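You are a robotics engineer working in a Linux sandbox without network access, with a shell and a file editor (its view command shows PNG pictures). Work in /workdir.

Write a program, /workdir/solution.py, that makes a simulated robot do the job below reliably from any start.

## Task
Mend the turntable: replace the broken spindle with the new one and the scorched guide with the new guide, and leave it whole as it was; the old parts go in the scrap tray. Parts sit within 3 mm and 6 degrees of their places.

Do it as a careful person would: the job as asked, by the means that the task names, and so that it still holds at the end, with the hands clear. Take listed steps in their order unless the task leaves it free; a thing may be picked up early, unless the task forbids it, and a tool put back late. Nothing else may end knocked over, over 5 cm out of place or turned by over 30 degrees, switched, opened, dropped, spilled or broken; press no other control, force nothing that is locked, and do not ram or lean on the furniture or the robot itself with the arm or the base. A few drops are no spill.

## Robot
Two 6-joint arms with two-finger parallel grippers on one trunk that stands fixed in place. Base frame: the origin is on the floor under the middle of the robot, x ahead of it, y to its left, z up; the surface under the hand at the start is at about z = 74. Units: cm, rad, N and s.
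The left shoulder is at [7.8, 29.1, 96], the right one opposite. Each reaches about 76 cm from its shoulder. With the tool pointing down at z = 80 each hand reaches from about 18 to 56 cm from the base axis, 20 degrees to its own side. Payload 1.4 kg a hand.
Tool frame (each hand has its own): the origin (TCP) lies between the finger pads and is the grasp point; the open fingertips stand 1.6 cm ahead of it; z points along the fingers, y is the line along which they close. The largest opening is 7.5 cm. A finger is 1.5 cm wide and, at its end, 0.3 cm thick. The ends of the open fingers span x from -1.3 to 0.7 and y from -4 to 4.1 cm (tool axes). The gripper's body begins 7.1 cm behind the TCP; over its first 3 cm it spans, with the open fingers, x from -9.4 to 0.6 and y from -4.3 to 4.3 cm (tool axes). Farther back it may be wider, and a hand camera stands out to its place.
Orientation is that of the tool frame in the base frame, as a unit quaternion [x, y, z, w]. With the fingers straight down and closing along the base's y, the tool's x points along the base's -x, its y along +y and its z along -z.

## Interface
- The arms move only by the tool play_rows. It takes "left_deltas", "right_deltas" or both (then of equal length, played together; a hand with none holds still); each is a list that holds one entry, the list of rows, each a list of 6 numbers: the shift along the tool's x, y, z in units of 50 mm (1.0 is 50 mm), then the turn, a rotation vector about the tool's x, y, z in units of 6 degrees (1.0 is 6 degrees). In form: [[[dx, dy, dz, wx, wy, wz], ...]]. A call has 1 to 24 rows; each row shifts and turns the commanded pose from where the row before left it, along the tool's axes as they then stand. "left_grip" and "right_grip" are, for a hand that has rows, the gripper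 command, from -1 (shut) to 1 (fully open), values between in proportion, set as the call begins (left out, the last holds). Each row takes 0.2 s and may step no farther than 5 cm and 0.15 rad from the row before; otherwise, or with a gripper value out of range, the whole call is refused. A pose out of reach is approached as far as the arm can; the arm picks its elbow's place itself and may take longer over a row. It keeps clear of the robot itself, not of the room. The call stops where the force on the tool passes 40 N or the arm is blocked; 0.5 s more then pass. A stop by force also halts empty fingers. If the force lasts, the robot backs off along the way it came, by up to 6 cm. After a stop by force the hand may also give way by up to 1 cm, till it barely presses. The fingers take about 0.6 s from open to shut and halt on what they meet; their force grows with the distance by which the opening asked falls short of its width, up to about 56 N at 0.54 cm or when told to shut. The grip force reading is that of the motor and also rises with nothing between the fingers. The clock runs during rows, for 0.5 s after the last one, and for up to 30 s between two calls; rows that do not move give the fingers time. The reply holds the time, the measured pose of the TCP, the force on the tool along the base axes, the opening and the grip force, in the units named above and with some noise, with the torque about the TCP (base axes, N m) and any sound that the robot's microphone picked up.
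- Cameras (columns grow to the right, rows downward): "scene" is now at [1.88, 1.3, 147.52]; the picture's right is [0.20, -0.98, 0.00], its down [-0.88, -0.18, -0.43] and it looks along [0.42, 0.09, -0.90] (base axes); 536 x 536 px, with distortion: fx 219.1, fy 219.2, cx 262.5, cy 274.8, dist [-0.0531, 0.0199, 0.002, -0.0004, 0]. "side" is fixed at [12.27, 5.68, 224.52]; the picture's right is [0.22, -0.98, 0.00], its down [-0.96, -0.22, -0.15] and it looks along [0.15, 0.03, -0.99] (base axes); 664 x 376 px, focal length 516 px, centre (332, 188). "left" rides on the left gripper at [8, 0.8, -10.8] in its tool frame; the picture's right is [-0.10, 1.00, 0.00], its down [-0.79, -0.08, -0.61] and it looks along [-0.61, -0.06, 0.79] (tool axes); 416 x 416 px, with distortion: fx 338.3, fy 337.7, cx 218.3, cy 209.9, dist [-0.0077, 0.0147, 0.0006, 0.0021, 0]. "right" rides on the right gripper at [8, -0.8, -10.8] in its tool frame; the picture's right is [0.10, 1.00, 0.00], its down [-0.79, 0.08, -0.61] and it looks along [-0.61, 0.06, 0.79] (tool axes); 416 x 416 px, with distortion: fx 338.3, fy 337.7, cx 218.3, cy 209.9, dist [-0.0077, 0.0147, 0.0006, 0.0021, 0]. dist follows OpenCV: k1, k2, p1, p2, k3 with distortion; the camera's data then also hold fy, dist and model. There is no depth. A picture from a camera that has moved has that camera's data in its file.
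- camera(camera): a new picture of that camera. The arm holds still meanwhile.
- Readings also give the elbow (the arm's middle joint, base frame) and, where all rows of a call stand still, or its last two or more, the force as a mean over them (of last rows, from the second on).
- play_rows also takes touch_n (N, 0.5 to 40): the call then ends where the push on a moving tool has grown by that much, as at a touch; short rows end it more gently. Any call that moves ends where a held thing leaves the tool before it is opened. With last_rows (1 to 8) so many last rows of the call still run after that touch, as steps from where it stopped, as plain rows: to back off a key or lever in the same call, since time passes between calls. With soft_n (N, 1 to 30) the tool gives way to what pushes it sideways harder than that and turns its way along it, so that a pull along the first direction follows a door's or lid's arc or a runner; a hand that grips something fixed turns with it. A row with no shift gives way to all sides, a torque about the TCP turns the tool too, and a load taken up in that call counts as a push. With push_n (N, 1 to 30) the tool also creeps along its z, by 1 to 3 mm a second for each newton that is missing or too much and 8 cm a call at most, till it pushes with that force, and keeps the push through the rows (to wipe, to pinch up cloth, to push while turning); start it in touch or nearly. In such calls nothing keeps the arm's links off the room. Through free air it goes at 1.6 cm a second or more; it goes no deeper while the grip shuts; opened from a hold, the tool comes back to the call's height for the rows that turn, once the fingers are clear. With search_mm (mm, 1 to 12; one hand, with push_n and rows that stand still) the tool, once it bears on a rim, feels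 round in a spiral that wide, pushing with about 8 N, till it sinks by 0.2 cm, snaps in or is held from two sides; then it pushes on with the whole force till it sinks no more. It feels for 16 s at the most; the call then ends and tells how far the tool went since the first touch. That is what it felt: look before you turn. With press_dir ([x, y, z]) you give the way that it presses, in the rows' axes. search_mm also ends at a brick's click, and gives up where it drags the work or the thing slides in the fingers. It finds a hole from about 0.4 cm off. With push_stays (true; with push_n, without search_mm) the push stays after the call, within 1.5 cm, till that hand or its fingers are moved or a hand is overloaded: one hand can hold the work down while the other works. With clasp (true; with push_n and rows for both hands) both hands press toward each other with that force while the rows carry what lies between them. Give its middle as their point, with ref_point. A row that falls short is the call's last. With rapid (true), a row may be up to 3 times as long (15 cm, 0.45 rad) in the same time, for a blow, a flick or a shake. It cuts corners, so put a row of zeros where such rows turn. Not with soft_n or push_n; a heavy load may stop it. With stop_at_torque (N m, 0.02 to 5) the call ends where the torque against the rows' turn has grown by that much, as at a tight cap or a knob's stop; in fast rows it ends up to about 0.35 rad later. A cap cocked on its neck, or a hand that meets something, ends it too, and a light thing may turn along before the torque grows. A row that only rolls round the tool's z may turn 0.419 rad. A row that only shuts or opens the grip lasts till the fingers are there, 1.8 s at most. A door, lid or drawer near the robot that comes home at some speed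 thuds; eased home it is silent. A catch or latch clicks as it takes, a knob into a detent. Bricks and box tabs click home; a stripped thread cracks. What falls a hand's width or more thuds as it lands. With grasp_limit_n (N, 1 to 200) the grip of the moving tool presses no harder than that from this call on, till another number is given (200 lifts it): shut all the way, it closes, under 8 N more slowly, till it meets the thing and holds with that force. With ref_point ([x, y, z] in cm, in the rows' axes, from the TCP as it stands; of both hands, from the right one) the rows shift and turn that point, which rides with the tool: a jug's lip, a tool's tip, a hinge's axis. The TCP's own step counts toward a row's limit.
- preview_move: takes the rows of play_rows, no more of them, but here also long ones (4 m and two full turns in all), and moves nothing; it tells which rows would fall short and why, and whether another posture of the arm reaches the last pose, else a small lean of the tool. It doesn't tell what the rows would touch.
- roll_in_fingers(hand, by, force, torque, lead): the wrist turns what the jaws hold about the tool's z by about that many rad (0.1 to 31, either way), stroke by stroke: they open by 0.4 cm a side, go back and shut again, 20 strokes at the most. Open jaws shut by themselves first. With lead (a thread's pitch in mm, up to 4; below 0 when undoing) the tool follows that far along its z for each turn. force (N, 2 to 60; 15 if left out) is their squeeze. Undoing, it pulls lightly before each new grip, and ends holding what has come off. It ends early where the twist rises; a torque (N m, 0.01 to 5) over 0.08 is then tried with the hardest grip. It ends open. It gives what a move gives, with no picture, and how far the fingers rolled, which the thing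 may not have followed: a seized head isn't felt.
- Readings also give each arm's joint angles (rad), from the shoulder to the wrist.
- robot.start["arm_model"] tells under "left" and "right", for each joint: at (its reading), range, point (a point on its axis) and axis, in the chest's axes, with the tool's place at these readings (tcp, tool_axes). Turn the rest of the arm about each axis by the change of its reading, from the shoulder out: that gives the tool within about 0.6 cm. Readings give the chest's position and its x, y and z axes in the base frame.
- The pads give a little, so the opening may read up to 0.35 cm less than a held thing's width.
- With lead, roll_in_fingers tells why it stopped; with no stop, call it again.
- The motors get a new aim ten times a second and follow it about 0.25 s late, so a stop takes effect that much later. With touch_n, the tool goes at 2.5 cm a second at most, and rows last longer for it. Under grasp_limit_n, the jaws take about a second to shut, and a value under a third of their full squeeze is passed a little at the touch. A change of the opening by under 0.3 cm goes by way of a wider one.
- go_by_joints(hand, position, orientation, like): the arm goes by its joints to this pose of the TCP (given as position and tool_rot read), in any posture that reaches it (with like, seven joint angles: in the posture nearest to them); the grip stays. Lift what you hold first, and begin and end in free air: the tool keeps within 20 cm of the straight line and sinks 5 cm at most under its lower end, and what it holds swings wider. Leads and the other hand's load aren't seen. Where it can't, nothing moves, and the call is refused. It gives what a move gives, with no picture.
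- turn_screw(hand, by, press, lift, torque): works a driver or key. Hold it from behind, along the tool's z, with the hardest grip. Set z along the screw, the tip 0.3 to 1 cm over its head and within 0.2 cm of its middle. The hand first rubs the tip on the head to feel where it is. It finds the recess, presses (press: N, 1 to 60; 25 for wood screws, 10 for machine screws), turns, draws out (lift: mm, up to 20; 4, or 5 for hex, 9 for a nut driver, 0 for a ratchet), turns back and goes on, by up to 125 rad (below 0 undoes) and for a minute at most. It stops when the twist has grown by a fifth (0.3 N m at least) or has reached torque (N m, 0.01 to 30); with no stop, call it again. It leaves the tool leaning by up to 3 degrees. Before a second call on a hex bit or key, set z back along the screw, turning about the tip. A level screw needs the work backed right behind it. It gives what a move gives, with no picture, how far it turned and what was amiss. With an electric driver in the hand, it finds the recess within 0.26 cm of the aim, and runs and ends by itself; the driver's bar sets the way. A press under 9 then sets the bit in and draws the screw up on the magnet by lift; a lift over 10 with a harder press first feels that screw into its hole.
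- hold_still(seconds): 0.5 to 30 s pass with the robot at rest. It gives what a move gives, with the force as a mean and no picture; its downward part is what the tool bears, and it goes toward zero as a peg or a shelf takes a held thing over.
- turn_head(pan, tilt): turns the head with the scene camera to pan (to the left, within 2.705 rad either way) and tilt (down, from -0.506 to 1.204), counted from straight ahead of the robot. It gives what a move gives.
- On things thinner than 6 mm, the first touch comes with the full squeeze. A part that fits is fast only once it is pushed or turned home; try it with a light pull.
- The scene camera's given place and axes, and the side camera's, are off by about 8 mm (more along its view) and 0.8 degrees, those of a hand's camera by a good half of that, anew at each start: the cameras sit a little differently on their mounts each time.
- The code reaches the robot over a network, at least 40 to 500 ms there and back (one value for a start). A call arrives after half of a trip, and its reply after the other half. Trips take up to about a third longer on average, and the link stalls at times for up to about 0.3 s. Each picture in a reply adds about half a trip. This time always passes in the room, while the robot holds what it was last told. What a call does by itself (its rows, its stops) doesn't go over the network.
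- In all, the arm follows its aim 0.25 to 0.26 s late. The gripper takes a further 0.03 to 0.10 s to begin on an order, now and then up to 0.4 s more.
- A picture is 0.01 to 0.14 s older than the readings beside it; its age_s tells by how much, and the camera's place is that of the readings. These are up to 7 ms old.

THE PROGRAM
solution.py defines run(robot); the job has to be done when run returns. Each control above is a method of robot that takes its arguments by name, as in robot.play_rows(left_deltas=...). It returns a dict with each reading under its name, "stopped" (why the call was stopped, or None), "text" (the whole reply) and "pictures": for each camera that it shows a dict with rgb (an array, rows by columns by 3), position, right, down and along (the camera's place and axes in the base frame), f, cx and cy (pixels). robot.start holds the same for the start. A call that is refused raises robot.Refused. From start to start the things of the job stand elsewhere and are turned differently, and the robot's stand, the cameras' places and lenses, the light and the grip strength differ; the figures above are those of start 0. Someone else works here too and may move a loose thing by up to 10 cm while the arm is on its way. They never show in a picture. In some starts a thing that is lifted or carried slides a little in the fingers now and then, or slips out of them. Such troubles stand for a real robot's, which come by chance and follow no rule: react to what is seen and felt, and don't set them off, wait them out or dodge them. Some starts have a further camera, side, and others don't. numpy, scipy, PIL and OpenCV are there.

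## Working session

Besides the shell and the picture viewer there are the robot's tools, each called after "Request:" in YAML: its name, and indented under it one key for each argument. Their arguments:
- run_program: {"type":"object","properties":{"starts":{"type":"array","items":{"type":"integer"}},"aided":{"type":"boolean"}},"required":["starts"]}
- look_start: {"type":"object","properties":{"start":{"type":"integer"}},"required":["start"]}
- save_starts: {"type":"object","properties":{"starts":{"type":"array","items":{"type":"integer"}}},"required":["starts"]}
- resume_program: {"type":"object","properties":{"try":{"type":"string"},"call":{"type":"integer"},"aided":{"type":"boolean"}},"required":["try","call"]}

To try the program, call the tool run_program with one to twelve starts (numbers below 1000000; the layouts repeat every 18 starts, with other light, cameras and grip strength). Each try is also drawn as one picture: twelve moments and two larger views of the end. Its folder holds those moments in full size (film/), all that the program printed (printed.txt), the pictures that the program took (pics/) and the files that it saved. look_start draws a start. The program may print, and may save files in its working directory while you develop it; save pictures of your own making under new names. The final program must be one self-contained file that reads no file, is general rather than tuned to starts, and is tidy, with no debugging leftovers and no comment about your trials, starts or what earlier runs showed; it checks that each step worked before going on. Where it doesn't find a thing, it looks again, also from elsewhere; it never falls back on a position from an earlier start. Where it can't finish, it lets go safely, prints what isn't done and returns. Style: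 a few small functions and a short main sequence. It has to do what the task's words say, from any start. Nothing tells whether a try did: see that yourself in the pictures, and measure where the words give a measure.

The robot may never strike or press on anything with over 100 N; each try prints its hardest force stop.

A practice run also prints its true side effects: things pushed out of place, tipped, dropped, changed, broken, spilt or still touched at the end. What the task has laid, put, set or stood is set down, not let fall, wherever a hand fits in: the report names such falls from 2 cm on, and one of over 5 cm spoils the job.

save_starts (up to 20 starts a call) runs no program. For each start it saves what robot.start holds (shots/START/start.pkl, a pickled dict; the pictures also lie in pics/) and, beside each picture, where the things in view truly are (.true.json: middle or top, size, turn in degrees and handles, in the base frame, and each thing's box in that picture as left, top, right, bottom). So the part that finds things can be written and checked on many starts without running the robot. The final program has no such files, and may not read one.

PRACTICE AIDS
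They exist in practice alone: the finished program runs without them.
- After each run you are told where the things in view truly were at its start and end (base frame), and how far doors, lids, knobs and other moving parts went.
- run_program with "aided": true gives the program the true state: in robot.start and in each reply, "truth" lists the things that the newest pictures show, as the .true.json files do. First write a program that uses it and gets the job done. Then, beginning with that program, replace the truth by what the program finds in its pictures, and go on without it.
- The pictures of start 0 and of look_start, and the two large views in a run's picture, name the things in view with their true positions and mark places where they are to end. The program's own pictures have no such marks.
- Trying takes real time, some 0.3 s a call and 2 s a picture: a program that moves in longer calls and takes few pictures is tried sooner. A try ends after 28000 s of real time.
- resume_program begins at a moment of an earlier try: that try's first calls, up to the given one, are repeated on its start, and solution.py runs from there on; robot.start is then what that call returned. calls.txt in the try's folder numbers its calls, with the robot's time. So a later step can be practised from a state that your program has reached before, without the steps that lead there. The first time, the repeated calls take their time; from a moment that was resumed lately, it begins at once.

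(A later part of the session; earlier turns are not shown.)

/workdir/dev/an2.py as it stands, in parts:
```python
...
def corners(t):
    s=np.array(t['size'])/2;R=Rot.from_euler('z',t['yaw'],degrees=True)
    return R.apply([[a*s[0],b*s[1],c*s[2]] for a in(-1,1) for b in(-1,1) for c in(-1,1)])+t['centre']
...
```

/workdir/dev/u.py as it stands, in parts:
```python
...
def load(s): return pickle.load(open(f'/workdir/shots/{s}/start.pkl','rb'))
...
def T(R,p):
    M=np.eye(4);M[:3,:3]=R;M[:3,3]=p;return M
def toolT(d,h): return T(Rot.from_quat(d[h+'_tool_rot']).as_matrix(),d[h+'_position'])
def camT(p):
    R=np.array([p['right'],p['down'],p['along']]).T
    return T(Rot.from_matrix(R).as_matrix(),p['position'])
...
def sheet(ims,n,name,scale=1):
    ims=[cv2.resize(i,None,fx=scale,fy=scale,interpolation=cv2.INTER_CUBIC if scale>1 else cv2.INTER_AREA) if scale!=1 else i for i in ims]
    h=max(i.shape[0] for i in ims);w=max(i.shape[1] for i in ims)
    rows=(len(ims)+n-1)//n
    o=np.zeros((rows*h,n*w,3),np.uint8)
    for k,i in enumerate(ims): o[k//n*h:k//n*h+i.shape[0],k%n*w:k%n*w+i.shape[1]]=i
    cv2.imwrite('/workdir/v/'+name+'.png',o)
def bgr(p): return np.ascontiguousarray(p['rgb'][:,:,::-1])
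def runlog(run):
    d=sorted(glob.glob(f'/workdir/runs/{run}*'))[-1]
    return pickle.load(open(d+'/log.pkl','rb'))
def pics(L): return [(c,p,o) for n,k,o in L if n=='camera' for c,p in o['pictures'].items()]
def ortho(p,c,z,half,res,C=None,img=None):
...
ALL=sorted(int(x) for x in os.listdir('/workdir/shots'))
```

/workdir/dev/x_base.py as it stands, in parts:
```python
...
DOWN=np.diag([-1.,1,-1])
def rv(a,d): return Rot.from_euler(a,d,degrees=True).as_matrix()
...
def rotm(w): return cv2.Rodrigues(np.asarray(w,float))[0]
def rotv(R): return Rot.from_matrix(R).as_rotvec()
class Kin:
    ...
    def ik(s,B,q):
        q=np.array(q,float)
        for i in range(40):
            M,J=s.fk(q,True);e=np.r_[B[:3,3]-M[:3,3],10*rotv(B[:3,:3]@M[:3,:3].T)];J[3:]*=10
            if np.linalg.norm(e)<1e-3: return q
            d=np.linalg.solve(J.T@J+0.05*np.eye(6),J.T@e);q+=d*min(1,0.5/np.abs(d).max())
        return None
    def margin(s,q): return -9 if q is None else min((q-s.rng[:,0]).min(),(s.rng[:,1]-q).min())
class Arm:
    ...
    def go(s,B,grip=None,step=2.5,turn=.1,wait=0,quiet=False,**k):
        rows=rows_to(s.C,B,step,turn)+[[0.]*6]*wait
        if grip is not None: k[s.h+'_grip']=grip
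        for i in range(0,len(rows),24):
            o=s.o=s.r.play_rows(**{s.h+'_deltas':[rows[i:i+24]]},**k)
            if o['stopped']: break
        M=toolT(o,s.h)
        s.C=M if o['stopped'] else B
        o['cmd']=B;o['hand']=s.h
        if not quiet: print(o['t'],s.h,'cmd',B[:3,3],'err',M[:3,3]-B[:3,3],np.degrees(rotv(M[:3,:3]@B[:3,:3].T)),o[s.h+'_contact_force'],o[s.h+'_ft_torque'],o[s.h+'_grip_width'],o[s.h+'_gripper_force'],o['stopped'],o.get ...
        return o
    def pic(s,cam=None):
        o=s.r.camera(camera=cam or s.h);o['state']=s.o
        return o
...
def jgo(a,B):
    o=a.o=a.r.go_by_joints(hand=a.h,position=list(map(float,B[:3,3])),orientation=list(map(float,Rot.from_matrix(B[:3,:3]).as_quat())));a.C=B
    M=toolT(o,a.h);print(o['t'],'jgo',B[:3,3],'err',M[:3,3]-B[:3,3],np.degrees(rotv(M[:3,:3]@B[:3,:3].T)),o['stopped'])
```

View /workdir/v/a.png

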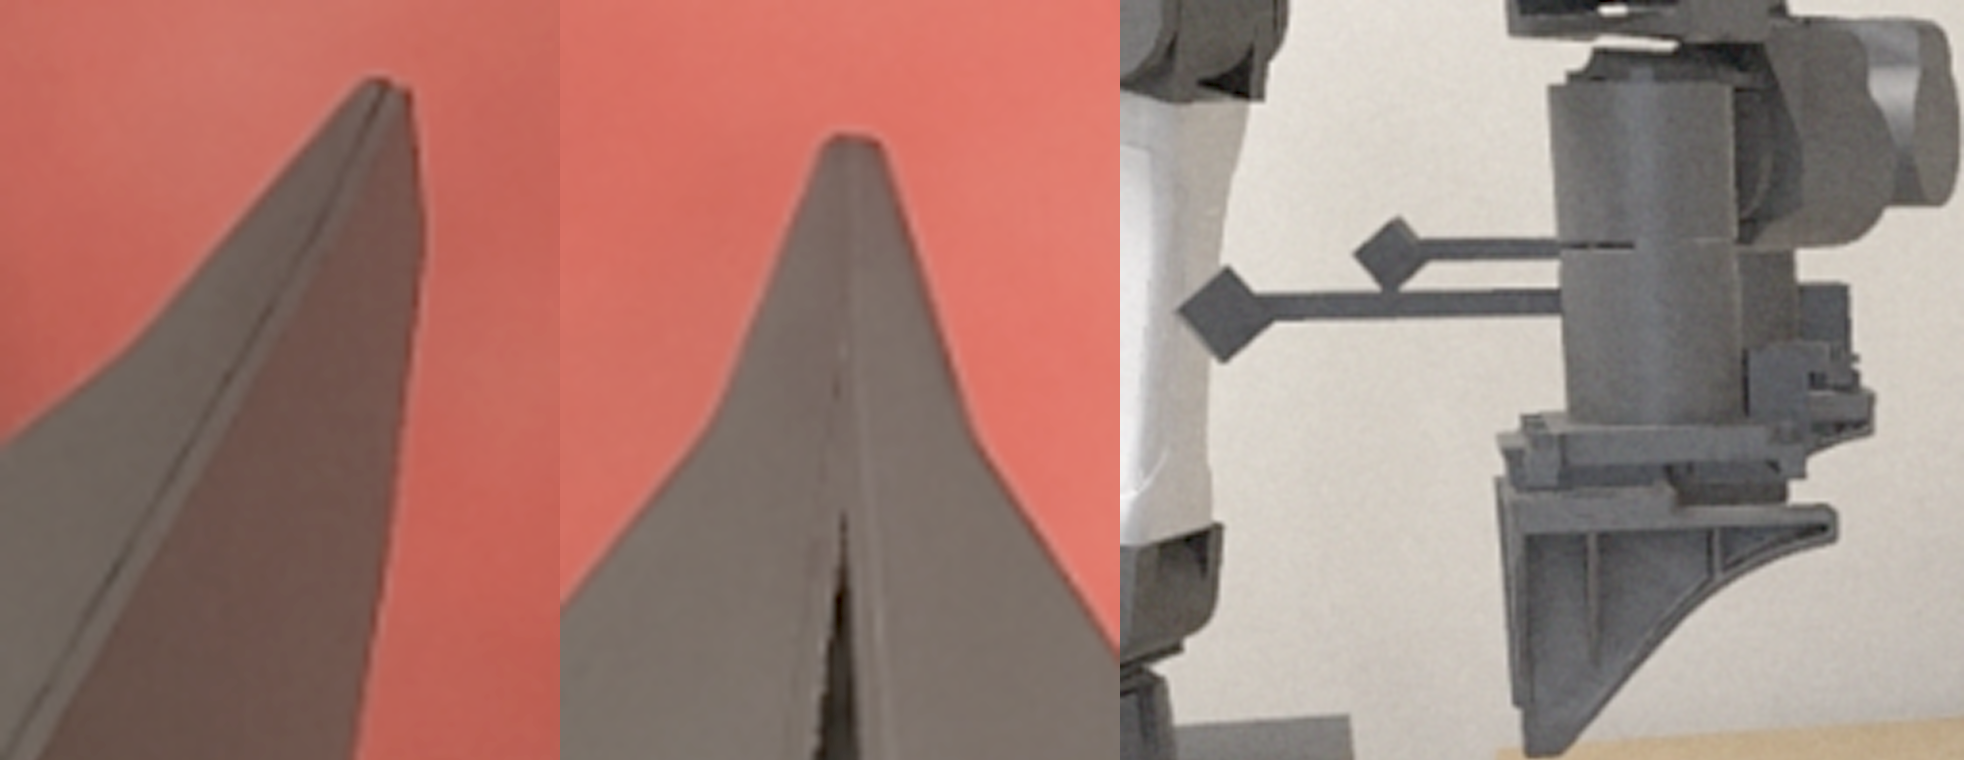

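```bash
cd /workdir; mkdir -p src; cat > src/a_geometry.py <<'EOF'
# ---------------------------------------------------------------- poses (cm, rad)

UP = np.array([0.0, 0.0, 1.0])
FINGERS_DOWN = np.diag([-1.0, 1.0, -1.0, 1.0])
inv = np.linalg.inv
norm = np.linalg.norm
rad = np.radians


def shift(*xyz):
    pose = np.eye(4)
    pose[:3, 3] = np.hstack(xyz)
    return pose


def turn(axis, angle):
    return from_twist(np.r_[0, 0, 0, np.eye(3)["xyz".index(axis)] * angle])


def from_twist(twist):
    """The pose of a shift (first three numbers) and a rotation vector (last three)."""
    pose = shift(twist[:3])
    pose[:3, :3] = cv2.Rodrigues(np.array(twist[3:], float))[0]
    return pose


def to_twist(pose):
    return np.r_[pose[:3, 3], Rotation.from_matrix(pose[:3, :3]).as_rotvec()]


def apply(pose, points):
    return np.asarray(points, float) @ pose[:3, :3].T + pose[:3, 3]


def between(start, end, share):
    return start @ from_twist(to_twist(inv(start) @ end) * share)


def adjoint(pose):
    """Maps a small twist in the pose's own frame to the frame in which the pose is given."""
    rotation = pose[:3, :3]
    return np.block([[rotation, np.cross(pose[:3, 3], rotation.T).T], [np.zeros((3, 3)), rotation]])


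def spread(cm, degrees):
    """Covariance of a twist; each argument is one standard deviation or one for each axis."""
    return np.diag(np.r_[np.ones(3) * cm, np.ones(3) * rad(degrees)] ** 2)


def wrap(angle, period=2 * np.pi):
    return (angle + period / 2) % period - period / 2


def heading(vector):
    return np.arctan2(vector[1], vector[0])


def tilt(pose):
    return np.arccos(np.clip(pose[2, 2], -1, 1))


def yaw(pose):
    return np.arctan2(pose[1, 0] - pose[0, 1], pose[0, 0] + pose[1, 1])


def levelled(pose):
    return shift(pose[:3, 3]) @ turn("z", yaw(pose))


def circle(radius, z, count=72, start=0.0, end=2 * np.pi):
    angles = np.linspace(start, end, count + 1)
    return np.c_[radius * np.cos(angles), radius * np.sin(angles), np.full(count + 1, z)]

EOF
cat > src/b_fit.py <<'EOF'
# ---------------------------------------------------------------- pictures and outline fitting

BRIGHT, PALE, RED, YELLOW, RIDGE = range(5)
Outline = namedtuple("Outline", "points tangents channels")
Fit = namedtuple("Fit", "pose covariance information share count")


def outline(corners, channel, step=0.5):
    """Edge samples along a path whose left side, as the camera sees it, is higher in the channel."""
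    points, tangents = [], []
    for a, b in zip(np.array(corners[:-1], float), np.array(corners[1:], float)):
        count = max(1, round(norm(b - a) / step))
        points += [a + (b - a) * (i + 0.5) / count for i in range(count)]
        tangents += [(b - a) / norm(b - a)] * count
    return Outline(np.array(points), np.array(tangents), np.full(len(points), channel))


def joined(*outlines):
    return Outline(*map(np.concatenate, zip(*outlines)))


def only(edges, keep):
    return Outline(*(field[keep] for field in edges))


def sample(image, pixels):
    pixels = np.asarray(pixels, np.float32)
    return cv2.remap(image, pixels, None, cv2.INTER_LINEAR, borderMode=cv2.BORDER_REPLICATE)


class Picture:
    """One camera picture, with the camera's pose and a mask of what the hand leaves free."""

    def __init__(self, shot):
        self.rgb = np.asarray(shot["rgb"], np.float32)
        self.focal = np.array([shot["f"], shot.get("fy", shot["f"])])
        self.centre = np.array([shot["cx"], shot["cy"]])
        self.distortion = np.array(shot.get("dist", np.zeros(5)), float)
        self.pose = shift(shot["position"])
        self.pose[:3, :3] = Rotation.from_matrix(np.c_[shot["right"], shot["down"], shot["along"]]).as_matrix()
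        self.covariance = spread(0.8, 0.8)
        self.free = np.zeros(self.rgb.shape[:2], np.float32)
        self.free[3:-3, 3:-3] = 1
        red, green, blue = np.log(cv2.GaussianBlur(self.rgb, (0, 0), 0.7) + 12).transpose(2, 0, 1)
        grey = cv2.GaussianBlur(self.rgb.mean(2), (0, 0), 0.7) / 128
        self.channels = {BRIGHT: grey, PALE: (np.exp(blue) - 12) / 128, RED: red - green, YELLOW: red - blue}

    def pixels(self, points):
        """Where points given in the camera's frame appear."""
        depth = np.maximum(points[..., 2], 0.5)
        x, y = np.clip(points[..., 0] / depth, -3, 3), np.clip(points[..., 1] / depth, -3, 3)
        k1, k2, p1, p2, k3 = self.distortion
        r2 = x * x + y * y
        gain = 1 + r2 * (k1 + r2 * (k2 + r2 * k3))
        u = x * gain + 2 * p1 * x * y + p2 * (r2 + 2 * x * x)
        v = y * gain + 2 * p2 * x * y + p1 * (r2 + 2 * y * y)
        return np.stack([u, v], -1) * self.focal + self.centre

    def trace(self, pose, edges):
        """Pixels and normals of an outline whose pose is given in the camera's frame."""
        pixels = self.pixels(apply(pose, edges.points))
        along = self.pixels(apply(pose, edges.points + 0.05 * edges.tangents)) - pixels
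        along /= norm(along, axis=1, keepdims=True) + 1e-9
        return pixels, np.c_[along[:, 1], -along[:, 0]]

    def motion(self, pose, edges, basis):
        """Pixel motion of each edge sample for each twist of the basis."""
        pixels = self.pixels(apply(pose, edges.points))
        moved = [self.pixels(apply(pose @ from_twist(1e-3 * twist), edges.points)) for twist in basis.T]
        return (np.stack(moved, -1) - pixels[..., None]) / 1e-3

    def contrast(self, edges, pixels, normals, width):
        """Rise across the edges; pixels holds one row of places for each edge sample."""
        rise = np.zeros(pixels.shape[:2], np.float32)
        for channel in np.unique(edges.channels):
            rows = edges.channels == channel
            image, step = self.channels[channel], width * normals[rows, None]
            rise[rows] = sample(image, pixels[rows] + step) - sample(image, pixels[rows] - step)
        return rise


def search_outline(picture, pose, basis, edges, free, clear):
    """Coarse search: draws twists from the prior and keeps narrowing them to those that match best."""
    pixels, normals = picture.trace(pose, edges)
    keep = np.flatnonzero((np.abs(pixels - picture.centre) < 1.25 * picture.centre).all(1))
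    if len(keep) < 8:
        return np.zeros(6)
    keep = keep[::1 + len(keep) // 160]
    edges, pixels, normals = only(edges, keep), pixels[keep], normals[keep]
    motion = picture.motion(pose, edges, basis)
    sizes, ways = np.linalg.eigh(np.einsum("nik,nil->kl", motion, motion) / len(keep))
    sizes = np.sqrt(np.maximum(sizes, 1e-9))
    random = np.random.default_rng(0)
    tries = random.normal(size=(1500, 6)) * 1.2
    for width in np.geomspace(np.clip(sizes.max() / 3, 2, 9), 1.5, 5):
        places = pixels[:, None] + (motion @ tries.T).transpose(0, 2, 1)
        match = np.tanh(picture.contrast(edges, places, normals, width) / (3 * clear))
        seen = sample(free, places)
        score = (match * seen + 0.35 * (1 - seen)).mean(0) - 0.002 * (tries ** 2).sum(1)
        best = tries[np.argsort(-score)[:30]]
        jitter = random.normal(size=(900, 6)) * np.minimum(0.5, 0.6 * width / sizes) @ ways.T
        tries = np.r_[best, np.repeat(best, 30, 0) + jitter]
    return best[0]


def match_edges(picture, edges, pixels, normals, reach, free, clear):
    """For each edge sample: the distance to the likeliest edge within reach, whether it is seen and found."""
    offsets = np.arange(-reach, reach + 0.1, 0.5)
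    places = pixels[:, None] + offsets[:, None] * normals[:, None]
    along = np.c_[-normals[:, 1], normals[:, 0]][:, None]
    rise = np.mean([picture.contrast(edges, places + k * along, normals, 1.0) for k in (-1.5, 0, 1.5)], 0)
    before, here, after = rise[:, :-2], rise[:, 1:-1], rise[:, 2:]
    peaks = (here > before) & (here >= after) & (here > clear) & (sample(free, places)[:, 1:-1] > 0.5)
    score = peaks * np.sqrt(np.abs(here)) * np.exp(-(offsets[1:-1] / reach) ** 2)
    best = np.arange(len(pixels)), score.argmax(1)
    bend = np.minimum(before[best] - 2 * here[best] + after[best], -1e-9)
    distance = offsets[1:-1][best[1]] + np.clip(0.25 * (before[best] - after[best]) / bend, -0.5, 0.5)
    seen = sample(free, pixels[None])[0] > 0.5
    return distance, seen, seen & peaks[best]


def fit_outline(picture, pose, covariance, shape, free, clear=0.04):
    """Refines a pose (camera frame) of a shape, which gives its outline for a place of the eye."""
    values, vectors = np.linalg.eigh(covariance)
    basis = vectors * np.sqrt(np.maximum(values, 1e-12))
    state = search_outline(picture, pose, basis, shape(inv(pose)[:3, 3]), free, clear)
    for reach in (6, 4, 3, 2.5, 2, 2):
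        now = pose @ from_twist(basis @ state)
        edges = shape(inv(now)[:3, 3])
        pixels, normals = picture.trace(now, edges)
        distance, seen, found = match_edges(picture, edges, pixels, normals, reach, free, clear)
        slopes = np.einsum("ni,nik->nk", normals, picture.motion(now, edges, basis))
        step = np.zeros(6)
        for _ in range(4):
            weights = found / (1 + ((distance - slopes @ step) / (0.35 * reach)) ** 2) / EDGE_NOISE ** 2
            information = (slopes.T * weights) @ slopes
            step = np.linalg.solve(information + np.eye(6), (slopes.T * weights) @ distance - state)
        state = state + step
    good = found & (np.abs(distance - slopes @ step) < 1.2)
    return Fit(pose @ from_twist(basis @ state), basis @ inv(information + np.eye(6)) @ basis.T,
               inv(basis).T @ information @ inv(basis), good.sum() / max(seen.sum(), 1), int(good.sum()))


EDGE_NOISE = 1.5

EOF
cat > src/0_head.py <<'EOF'
from collections import namedtuple

import cv2
import numpy as np
from scipy.spatial.transform import Rotation

EOF
cd dev; cat >> u.py <<'EOF'
def core(*names):
    import types,sys
    m=types.ModuleType('S');sys.modules['S']=m
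    for f in sorted(glob.glob('/workdir/src/*.py')):
        if not names or os.path.basename(f)[0] in '0'+names[0]: exec(compile(open(f).read(),f,'exec'),m.__dict__)
    return m
def draw(pic,items,k=2,im=None):
    if im is None: im=cv2.resize(pic.rgb[...,::-1].clip(0,255).astype(np.uint8),None,fx=k,fy=k,interpolation=cv2.INTER_CUBIC)
    for pose,pts,col in items:
        for u,v in pic.pixels(pts@pose[:3,:3].T+pose[:3,3]):
            if abs(u)<2000 and abs(v)<2000: cv2.circle(im,(int(round(((u+.5)*k-.5)*8)),int(round(((v+.5)*k-.5)*8))),8,col,-1,cv2.LINE_AA,3)
    return im
EOF
cat > fing.py <<'EOF'
from u import *
from scipy.optimize import least_squares
S=core('ab')
def mount(h):
    return np.mean([inv(toolT(load(s),h))@camT(load(s)['pictures'][h]) for s in ALL],0)
M={h:mount(h) for h in ['left','right']}
for h in M: M[h][:3,:3]=Rot.from_matrix(M[h][:3,:3]).as_matrix()
V=np.array([[.6,2.3,-5.5],[.5,.7,-1.0],[.4,.2,1.6],[.4,0.0,1.6],[-.5,0,1.6],[-2,0,-.3],[-4.5,.15,-3.4]])
def shape(V,w):
    a=V+[0,w/2,0];b=a*[1,-1,1]
    return [a[::-1],b]
data=[]
for s in ALL:
    d=load(s)
    for h in M: data.append((S.Picture(d['pictures'][h]),h,7.49,(s,h)))
for (c,p,o),w in zip(pics(runlog('004'))[:3],[7.49,4.9,2.59]): data.append((S.Picture(p),'right',w,(0,'right')))
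for run in ['006','008']:
  for c,p,o in pics(runlog(run))[:26:2]:
    if c in M and o['state'][c+'_gripper_force']<1: data.append((S.Picture(p),c,o['state'][c+'_grip_width'],(18,c)))
keys=sorted({d[3] for d in data});X={k:np.zeros(6) for k in keys}
for it in range(3):
    obs=[];sh=[]
    for p,h,w,k in data:
        E=S.joined(*[S.outline(a,S.BRIGHT,.12) for a in shape(V,w)])
        f=S.fit_outline(p,M[h],S.spread(.45,.7),lambda e:E,p.free)
        px,n=p.trace(f.pose,E);d,seen,found=S.match_edges(p,E,px,n,4 if it==0 else 2.5,p.free,.06)
        seg=np.concatenate([[j*len(V)+i]*max(1,round(np.linalg.norm(a[i+1]-a[i])/.12)) for j,a in enumerate(shape(V,w)) for i in range(len(V)-1)])
        if w>7: X[k]=S.to_twist(inv(M[h])@f.pose)
        obs.append(((px+d[:,None]*n)[found],seg[found]));sh.append(f.share)
    print('share',np.percentile(sh,[0,10,50,100]))
    nv=V.size
    def res(x):
        Vv=x[:nv].reshape(-1,3);r=[(Vv-V).ravel()/.5*.3,[(Vv[2,2]-Vv[3,2])*100,(Vv[4,2]-Vv[3,2])*100,(Vv[2,0]-Vv[3,0])*100,Vv[3,1]*100,Vv[4,1]*100]]
        for (p,h,w,k),(q,seg) in zip(data,obs):
            i=keys.index(k);c=p.pixels(S.apply(M2(h,x[nv+6*i:nv+6*i+6]),np.concatenate(shape(Vv,w))))
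            t=c[seg+1]-c[seg];t/=np.linalg.norm(t,axis=1)[:,None];e=q-c[seg]
            r.append(e[:,0]*t[:,1]-e[:,1]*t[:,0])
        r.append((x[nv:].reshape(-1,6)/[.4,.4,.4,.01,.01,.01]).ravel()*.5)
        return np.concatenate(r)
    break
EOF
python3 - <<'EOF'
s=open('/workdir/dev/fing.py').read()
s=s.replace("f=S.fit_outline(p,M[h],S.spread(.45,.7)","A=S.adjoint(M[h]);f=S.fit_outline(p,inv(M[h]),A@S.spread(.45,1.2)@A.T").replace("S.to_twist(inv(M[h])@f.pose)","S.to_twist(inv(M[h])@inv(f.pose))")
s=s.replace("    break\n","""    M2=lambda h,x:inv(M[h]@S.from_twist(x))
    from scipy.sparse import lil_matrix
    x0=np.r_[V.ravel(),np.concatenate([X[k] for k in keys])];n=len(res(x0));sp=lil_matrix((n,len(x0)));sp[:,:nv]=1;o=nv+5
    for (p,h,w,k),(q,seg) in zip(data,obs):
        i=keys.index(k);sp[o:o+len(q),nv+6*i:nv+6*i+6]=1;o+=len(q)
    for j in range(len(x0)-nv): sp[o+j,nv+j]=1
    from scipy.optimize._numdiff import approx_derivative
    from scipy.sparse import diags
    x=x0
    for g in range(8):
        r=res(x);J=approx_derivative(res,x,method='2-point',sparsity=sp.tocsr(),abs_step=1e-6);w_=1/(1+(r/.5)**2);w_[:nv+5]=1;w_[o:]=1
        x=x-np.linalg.solve((J.T@diags(w_)@J).toarray(),J.T@(w_*r))
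    V=x[:nv].reshape(-1,3);Xs=x[nv:].reshape(-1,6);print(V.round(2).tolist(),np.median(np.abs(r)))
print(Xs.std(0)*[1,1,1,57,57,57],np.abs(Xs).max(0)*[1,1,1,57,57,57]);print(Xs[::2].mean(0),Xs[1::2].mean(0))
ims=[]
for j in list(np.argsort(sh)[:3])+[64]:
    p,h,w,k=data[j];ims.append(draw(p,[(M2(h,Xs[keys.index(k)]),S.joined(*[S.outline(a,0,.25) for a in shape(V,w)]).points,(0,255,0))])[220:720])
sheet(ims,2,'a')
""")
open('/workdir/dev/fing.py','w').write(s)
EOF
time python3 fing.py
```

```text
share [0.544 0.746 0.789 0.864]
[[0.69, 2.16, -4.7], [0.69, 0.75, -1.33], [0.66, 0.28, 1.39], [0.65, 0.01, 1.38], [-0.35, 0.0, 1.39], [-1.69, 0.01, -0.01], [-3.86, 0.16, -2.4]] 0.09778933228661646
share [0.607 0.894 0.961 1.   ]
[[0.69, 2.02, -4.36], [0.69, 0.75, -1.33], [0.68, 0.27, 1.39], [0.66, 0.01, 1.38], [-0.39, 0.0, 1.38], [-1.68, 0.01, 0.01], [-3.06, 0.1, -1.54]] 0.07567959008273561
share [0.612 0.886 0.962 1.   ]
[[0.69, 1.89, -4.05], [0.69, 0.75, -1.32], [0.68, 0.27, 1.39], [0.66, 0.01, 1.38], [-0.39, 0.0, 1.38], [-1.69, 0.01, 0.01], [-2.52, 0.06, -0.93]] 0.07578652670566899
[0.257 0.239 0.524 0.287 0.256 0.302] [0.675 0.638 1.141 0.77  0.985 0.687]
[ 0.037 -0.009  0.045 -0.     0.003 -0.001] [ 0.061  0.018 -0.046 -0.     0.001  0.002]
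real	0m11.799s
user	0m11.957s
sys	0m1.058s
```

View /workdir/v/a.png

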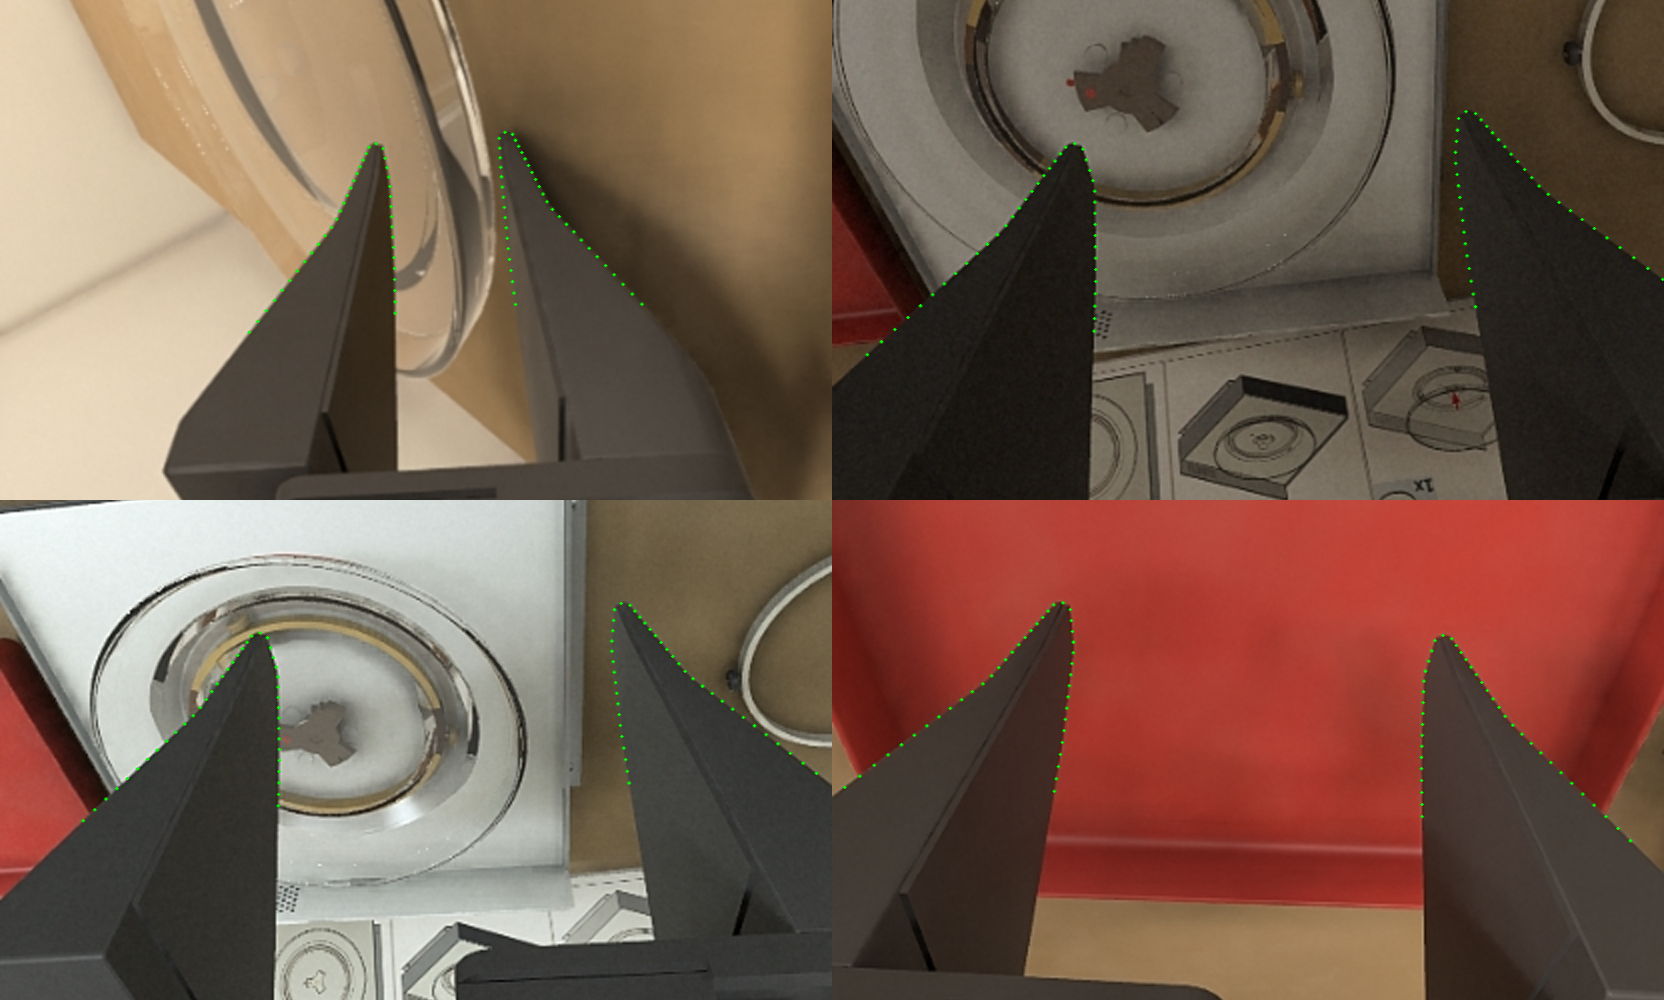

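```bash
cd /workdir/dev; cat > x2.py <<'EOF'
def main(r):
    rng=np.random.default_rng(int(r.start['left_position'][0]*100))
    naked=r.start['t']>1
    c=np.array([38,8,81]) if naked else np.array([t['centre'] for t in r.start['truth'] if t['name']=='glass platter'][0])
    A={h:Arm(r,h) for h in ['left','right']}
    park={'left':T(rv('z',20)@DOWN,(30,42,97)),'right':T(rv('z',-20)@DOWN,(30,-42,97))}
    if naked:
        A['left'].go(T(np.eye(3),[-3,-3,12])@A['left'].C,quiet=True);A['right'].go(T(np.eye(3),[-3,-3,5])@A['right'].C,quiet=True)
    for h in A: A[h].go(park[h],quiet=True);jgo(A[h],park[h])
    for h,a in A.items():
        sg=1 if h=='left' else -1
        az=np.degrees(np.arctan2(c[1]-30*sg,c[0]-6))
        home=T(rv('z',az)@rv('y',-10)@DOWN,(c[0]-9,c[1]+6*sg,96))
        a.go(home,quiet=True)
        n=0
        while n<32:
            R=rv('z',az)@rv('x',rng.uniform(-40,40))@rv('y',rng.uniform(-35,25))@rv('z',rng.uniform(-110,110))@DOWN
            d=R@np.array([-0.42,0,.91]);
            if d[2]>-.5: continue
            cam=np.r_[c[:2]+rng.uniform(-5,5,2),79]-d*rng.uniform(22 if naked else 30,50)
            p=cam-R@[8,0,-10.8]
            if p[2]<(84 if naked else 88) or min(cam[0],p[0])<19 or max(cam[0],p[0])>c[0]+12 or cam[2]<97 or p[1]*sg<-15: continue
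            B=T(R,p)
            if any(a.k.margin(a.k.ik(T(a.C[:3,:3]@rotm(rotv(a.C[:3,:3].T@R)*f),a.C[:3,3]*(1-f)+p*f),a.q))<0.1 for f in np.linspace(1,.1,8)): continue
            a.go(B,quiet=True,wait=2,turn=.14);a.pic();n+=1
        a.go(home,quiet=True)
        a.go(park[h],quiet=True)
EOF
cat x_base.py x2.py > ../solution.py
```

```text
(no output)
```

Request:
resume_program:
  try: "008_start18"
  call: 104
  aided: true

```text
start 18: the program ran to its end; ended at 336 s after 140 calls; force stops 0; side effects: none; picture: runs/011_start18/film.png
truly, at the start (base frame, cm): new guide middle [32.1, 41.1, 74.7], turned -68.0 degrees; glass platter middle [38.0, 8.0, 81.1], turned -90.0 degrees; new spindle middle [25.0, -9.6, 75.4], turned 23.0 degrees; scrap top [44.5, -24.0, 74.4], turned -90.0 degrees; drilled block middle [26.5, -17.0, 74.8], turned -90.0 degrees; first new guide wheel middle [35.2, 33.7, 74.7], turned to 0.0 degrees (shut 0.0, open 360.0); scrap tray middle [44.5, -24.0, 75.5], turned -90.0 degrees
truly, at the end (base frame, cm): new guide middle [32.1, 41.1, 74.7], turned -68.0 degrees; glass platter middle [37.5, 62.6, 75.2], turned -4.0 degrees; new spindle middle [25.0, -9.6, 75.4], turned 23.0 degrees; broken spindle middle [38.3, 7.8, 79.0], turned -90.0 degrees; scorched guide middle [37.9, 8.8, 79.4], turned -39.0 degrees; scrap top [44.5, -24.0, 74.4], turned -90.0 degrees; scrap tray middle [44.5, -24.0, 75.5], turned -90.0 degrees; second scorched guide wheel middle [39.2, 16.7, 79.7], turned to -5.8 degrees (shut 0.0, open 360.0); drilled block middle [26.5, -17.0, 74.8], turned -90.0 degrees; third scorched guide wheel middle [30.5, 5.9, 79.2], turned to 37.9 degrees (shut 0.0, open 360.0); first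 scorched guide wheel middle [44.2, 3.8, 79.2], turned to -51.1 degrees (shut 0.0, open 360.0)
truly, parts that move: first new guide wheel turns from 0 (shut) to 360 (open) degrees: 0 at the start, 0 to 0 on the way, 0 at the end; third scorched guide wheel turns from 0 (shut) to 360 (open) degrees: 37.9 at the start, 37.9 to 37.9 on the way, 37.9 at the end; first scorched guide wheel turns from 0 (shut) to 360 (open) degrees: -51.1 at the start, -51.1 to -51.1 on the way, -51.1 at the end; second scorched guide wheel turns from 0 (shut) to 360 (open) degrees: -5.8 at the start, -5.8 to -5.8 on the way, -5.8 at the end; third new guide wheel turns from 0 (shut) to 360 (open) degrees: -0 at the start, -0 to -0 on the way, -0 at the end; second new guide wheel turns from 0 (shut) to 360 (open) degrees: -0 at the start, -0 to -0 on the way, -0 at the end
110.8 jgo [30. 42. 97.] err [-0.26  0.1  -0.3 ] [ 0.45  0.08 -0.42] None
116.6 jgo [ 30. -42.  97.] err [0.39 0.11 0.15] [ 0.23 -1.32  1.11] None
```

Request:
run_program:
  starts: [3,8,5,14]
  aided: true

```text
start 3: the program ran to its end; ended at 265 s after 138 calls; force stops 0; side effects: none; picture: runs/012_start3/film.png
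truly, at the start (base frame, cm): new guide middle [42.5, 36.9, 74.7], turned -68.0 degrees; glass platter middle [43.0, 3.0, 81.1], turned -90.0 degrees; new spindle middle [28.1, -14.2, 75.4], turned -11.0 degrees; scorched guide middle [43.0, 3.0, 79.2], turned -40.0 degrees; scrap top [49.5, -29.0, 74.4], turned -90.0 degrees; drilled block middle [31.5, -22.0, 74.8], turned -90.0 degrees; scrap tray middle [49.5, -29.0, 75.5], turned -90.0 degrees; first new guide wheel middle [45.5, 29.4, 74.7], turned to -0.0 degrees (shut 0.0, open 360.0)
truly, at the end (base frame, cm): new guide middle [42.5, 36.9, 74.7], turned -68.0 degrees; glass platter middle [43.0, 3.0, 81.1], turned -90.0 degrees; new spindle middle [28.1, -14.2, 75.4], turned -11.0 degrees; scorched guide middle [43.0, 3.0, 79.2], turned -40.0 degrees; scrap top [49.5, -29.0, 74.4], turned -90.0 degrees; drilled block middle [31.5, -22.0, 74.8], turned -90.0 degrees; scrap tray middle [49.5, -29.0, 75.5], turned -90.0 degrees
truly, parts that move: first new guide wheel turns from 0 (shut) to 360 (open) degrees: -0 at the start, -0 to -0 on the way, -0 at the end; third new guide wheel turns from 0 (shut) to 360 (open) degrees: -0 at the start, -0 to -0 on the way, -0 at the end; second new guide wheel turns from 0 (shut) to 360 (open) degrees: -0 at the start, -0 to -0 on the way, -0 at the end
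4.7 jgo [30. 42. 97.] err [-0.47 -0.28 -0.03] [0.11 0.72 0.15] None
9.3 jgo [ 30. -42.  97.] err [-0.57  0.17  0.13] [-0.24  0.62 -0.28] None

start 8: the program ran to its end; ended at 257 s after 139 calls; force stops 0; side effects: none; picture: runs/012_start8/film.png
truly, at the start (base frame, cm): new guide middle [44.6, 26.1, 74.7], turned -39.0 degrees; glass platter middle [38.0, -7.0, 81.1], turned -90.0 degrees; new spindle middle [25.4, -26.6, 75.4], turned -170.0 degrees; scrap top [44.5, -39.0, 74.4], turned -90.0 degrees; drilled block middle [26.5, -32.0, 74.8], turned -90.0 degrees; third new guide wheel middle [37.2, 23.2, 74.7], turned to -0.0 degrees (shut 0.0, open 360.0); scrap tray middle [44.5, -39.0, 75.5], turned -90.0 degrees
truly, at the end (base frame, cm): new guide middle [44.6, 26.1, 74.7], turned -39.0 degrees; glass platter middle [38.0, -7.0, 81.1], turned -90.0 degrees; new spindle middle [25.4, -26.6, 75.4], turned -170.0 degrees; scrap top [44.5, -39.0, 74.4], turned -90.0 degrees; drilled block middle [26.5, -32.0, 74.8], turned -90.0 degrees; scrap tray middle [44.5, -39.0, 75.5], turned -90.0 degrees
truly, parts that move: third new guide wheel turns from 0 (shut) to 360 (open) degrees: -0 at the start, -0 to -0 on the way, -0 at the end; first new guide wheel turns from 0 (shut) to 360 (open) degrees: 0 at the start, 0 to 0 on the way, 0 at the end; second new guide wheel turns from 0 (shut) to 360 (open) degrees: -0 at the start, -0 to -0 on the way, -0 at the end
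4.6 jgo [30. 42. 97.] err [-0.48 -0.17  0.01] [0.19 0.27 0.28] None
8.1 jgo [ 30. -42.  97.] err [-0.41  0.11 -0.06] [-0.03  0.47 -0.17] None

start 5: the program ran to its end; ended at 243 s after 138 calls; force stops 0; side effects: none; picture: runs/012_start5/film.png
truly, at the start (base frame, cm): new guide middle [36.1, 29.0, 74.7], turned -84.0 degrees; glass platter middle [33.0, -2.0, 81.1], turned -90.0 degrees; new spindle middle [21.3, -32.5, 75.4], turned 146.0 degrees; scrap top [39.5, -34.0, 74.4], turned -90.0 degrees; drilled block middle [21.5, -27.0, 74.8], turned -90.0 degrees; scrap tray middle [39.5, -34.0, 75.5], turned -90.0 degrees; first new guide wheel middle [36.9, 21.1, 74.7], turned to 0.0 degrees (shut 0.0, open 360.0); leaflet middle [66.4, 1.4, 87.3], turned -84.0 degrees
truly, at the end (base frame, cm): new guide middle [36.1, 29.0, 74.7], turned -84.0 degrees; glass platter middle [33.0, -2.0, 81.1], turned -90.0 degrees; new spindle middle [21.3, -32.5, 75.4], turned 146.0 degrees; scrap top [39.5, -34.0, 74.4], turned -90.0 degrees; scrap tray middle [39.5, -34.0, 75.5], turned -90.0 degrees; drilled block middle [21.5, -27.0, 74.8], turned -90.0 degrees; first new guide wheel middle [36.9, 21.1, 74.7], turned to 0.0 degrees (shut 0.0, open 360.0)
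truly, parts that move: first new guide wheel turns from 0 (shut) to 360 (open) degrees: 0 at the start, 0 to 0 on the way, 0 at the end; third new guide wheel turns from 0 (shut) to 360 (open) degrees: -0 at the start, -0 to -0 on the way, -0 at the end; second new guide wheel turns from 0 (shut) to 360 (open) degrees: -0 at the start, -0 to -0 on the way, -0 at the end
4.7 jgo [30. 42. 97.] err [-0.55 -0.09 -0.02] [0.22 0.74 0.28] None
7.9 jgo [ 30. -42.  97.] err [-0.41  0.29  0.07] [-0.15  0.49 -0.28] None

start 14: the program ran to its end; ended at 262 s after 138 calls; force stops 0; side effects: none; picture: runs/012_start14/film.png
truly, at the start (base frame, cm): new guide middle [41.1, 33.1, 74.7], turned -84.0 degrees; glass platter middle [43.0, 3.0, 81.1], turned -90.0 degrees; new spindle middle [29.4, -15.5, 75.4], turned 115.0 degrees; scrap top [49.5, -29.0, 74.4], turned -90.0 degrees; drilled block middle [31.5, -22.0, 74.8], turned -90.0 degrees; first new guide wheel middle [41.9, 25.2, 74.7], turned to -0.0 degrees (shut 0.0, open 360.0); third new guide wheel middle [33.8, 36.4, 74.7], turned to -0.0 degrees (shut 0.0, open 360.0); scrap tray middle [49.5, -29.0, 75.5], turned -90.0 degrees; second new guide wheel middle [47.6, 37.8, 74.7], turned to -0.0 degrees (shut 0.0, open 360.0)
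truly, at the end (base frame, cm): new guide middle [41.1, 33.1, 74.7], turned -84.0 degrees; glass platter middle [43.0, 3.0, 81.1], turned -90.0 degrees; new spindle middle [29.4, -15.5, 75.4], turned 115.0 degrees; scrap top [49.5, -29.0, 74.4], turned -90.0 degrees; drilled block middle [31.5, -22.0, 74.8], turned -90.0 degrees; scrap tray middle [49.5, -29.0, 75.5], turned -90.0 degrees
truly, parts that move: first new guide wheel turns from 0 (shut) to 360 (open) degrees: -0 at the start, -0 to -0 on the way, -0 at the end; third new guide wheel turns from 0 (shut) to 360 (open) degrees: -0 at the start, -0 to -0 on the way, -0 at the end; second new guide wheel turns from 0 (shut) to 360 (open) degrees: -0 at the start, -0 to -0 on the way, -0 at the end
3.8 jgo [30. 42. 97.] err [-0.57 -0.24  0.07] [0.22 0.74 0.04] None
7.9 jgo [ 30. -42.  97.] err [-0.43  0.04  0.06] [-0.5   0.44 -0.28] None
```

```bash
cd /workdir/dev; python3 -c "
from u import *
P=pics(runlog('010'));ims=[bgr(p)[::-1,::-1] for c,p,o in P]
z=lambda i,k=4:cv2.resize(i,None,fx=k,fy=k,interpolation=cv2.INTER_CUBIC)
a=[z(ims[0][110:260,50:290]),z(ims[0][266:416,150:390])]
P=pics(runlog('011'));ims=[bgr(p) for c,p,o in P]
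b=np.hstack([cv2.resize(ims[i],(480,480),interpolation=cv2.INTER_CUBIC) for i in [2,9,36,50]])
cv2.imwrite('../v/a.png',np.vstack([np.hstack(a),b]))
"
```

```text
(no output)
```

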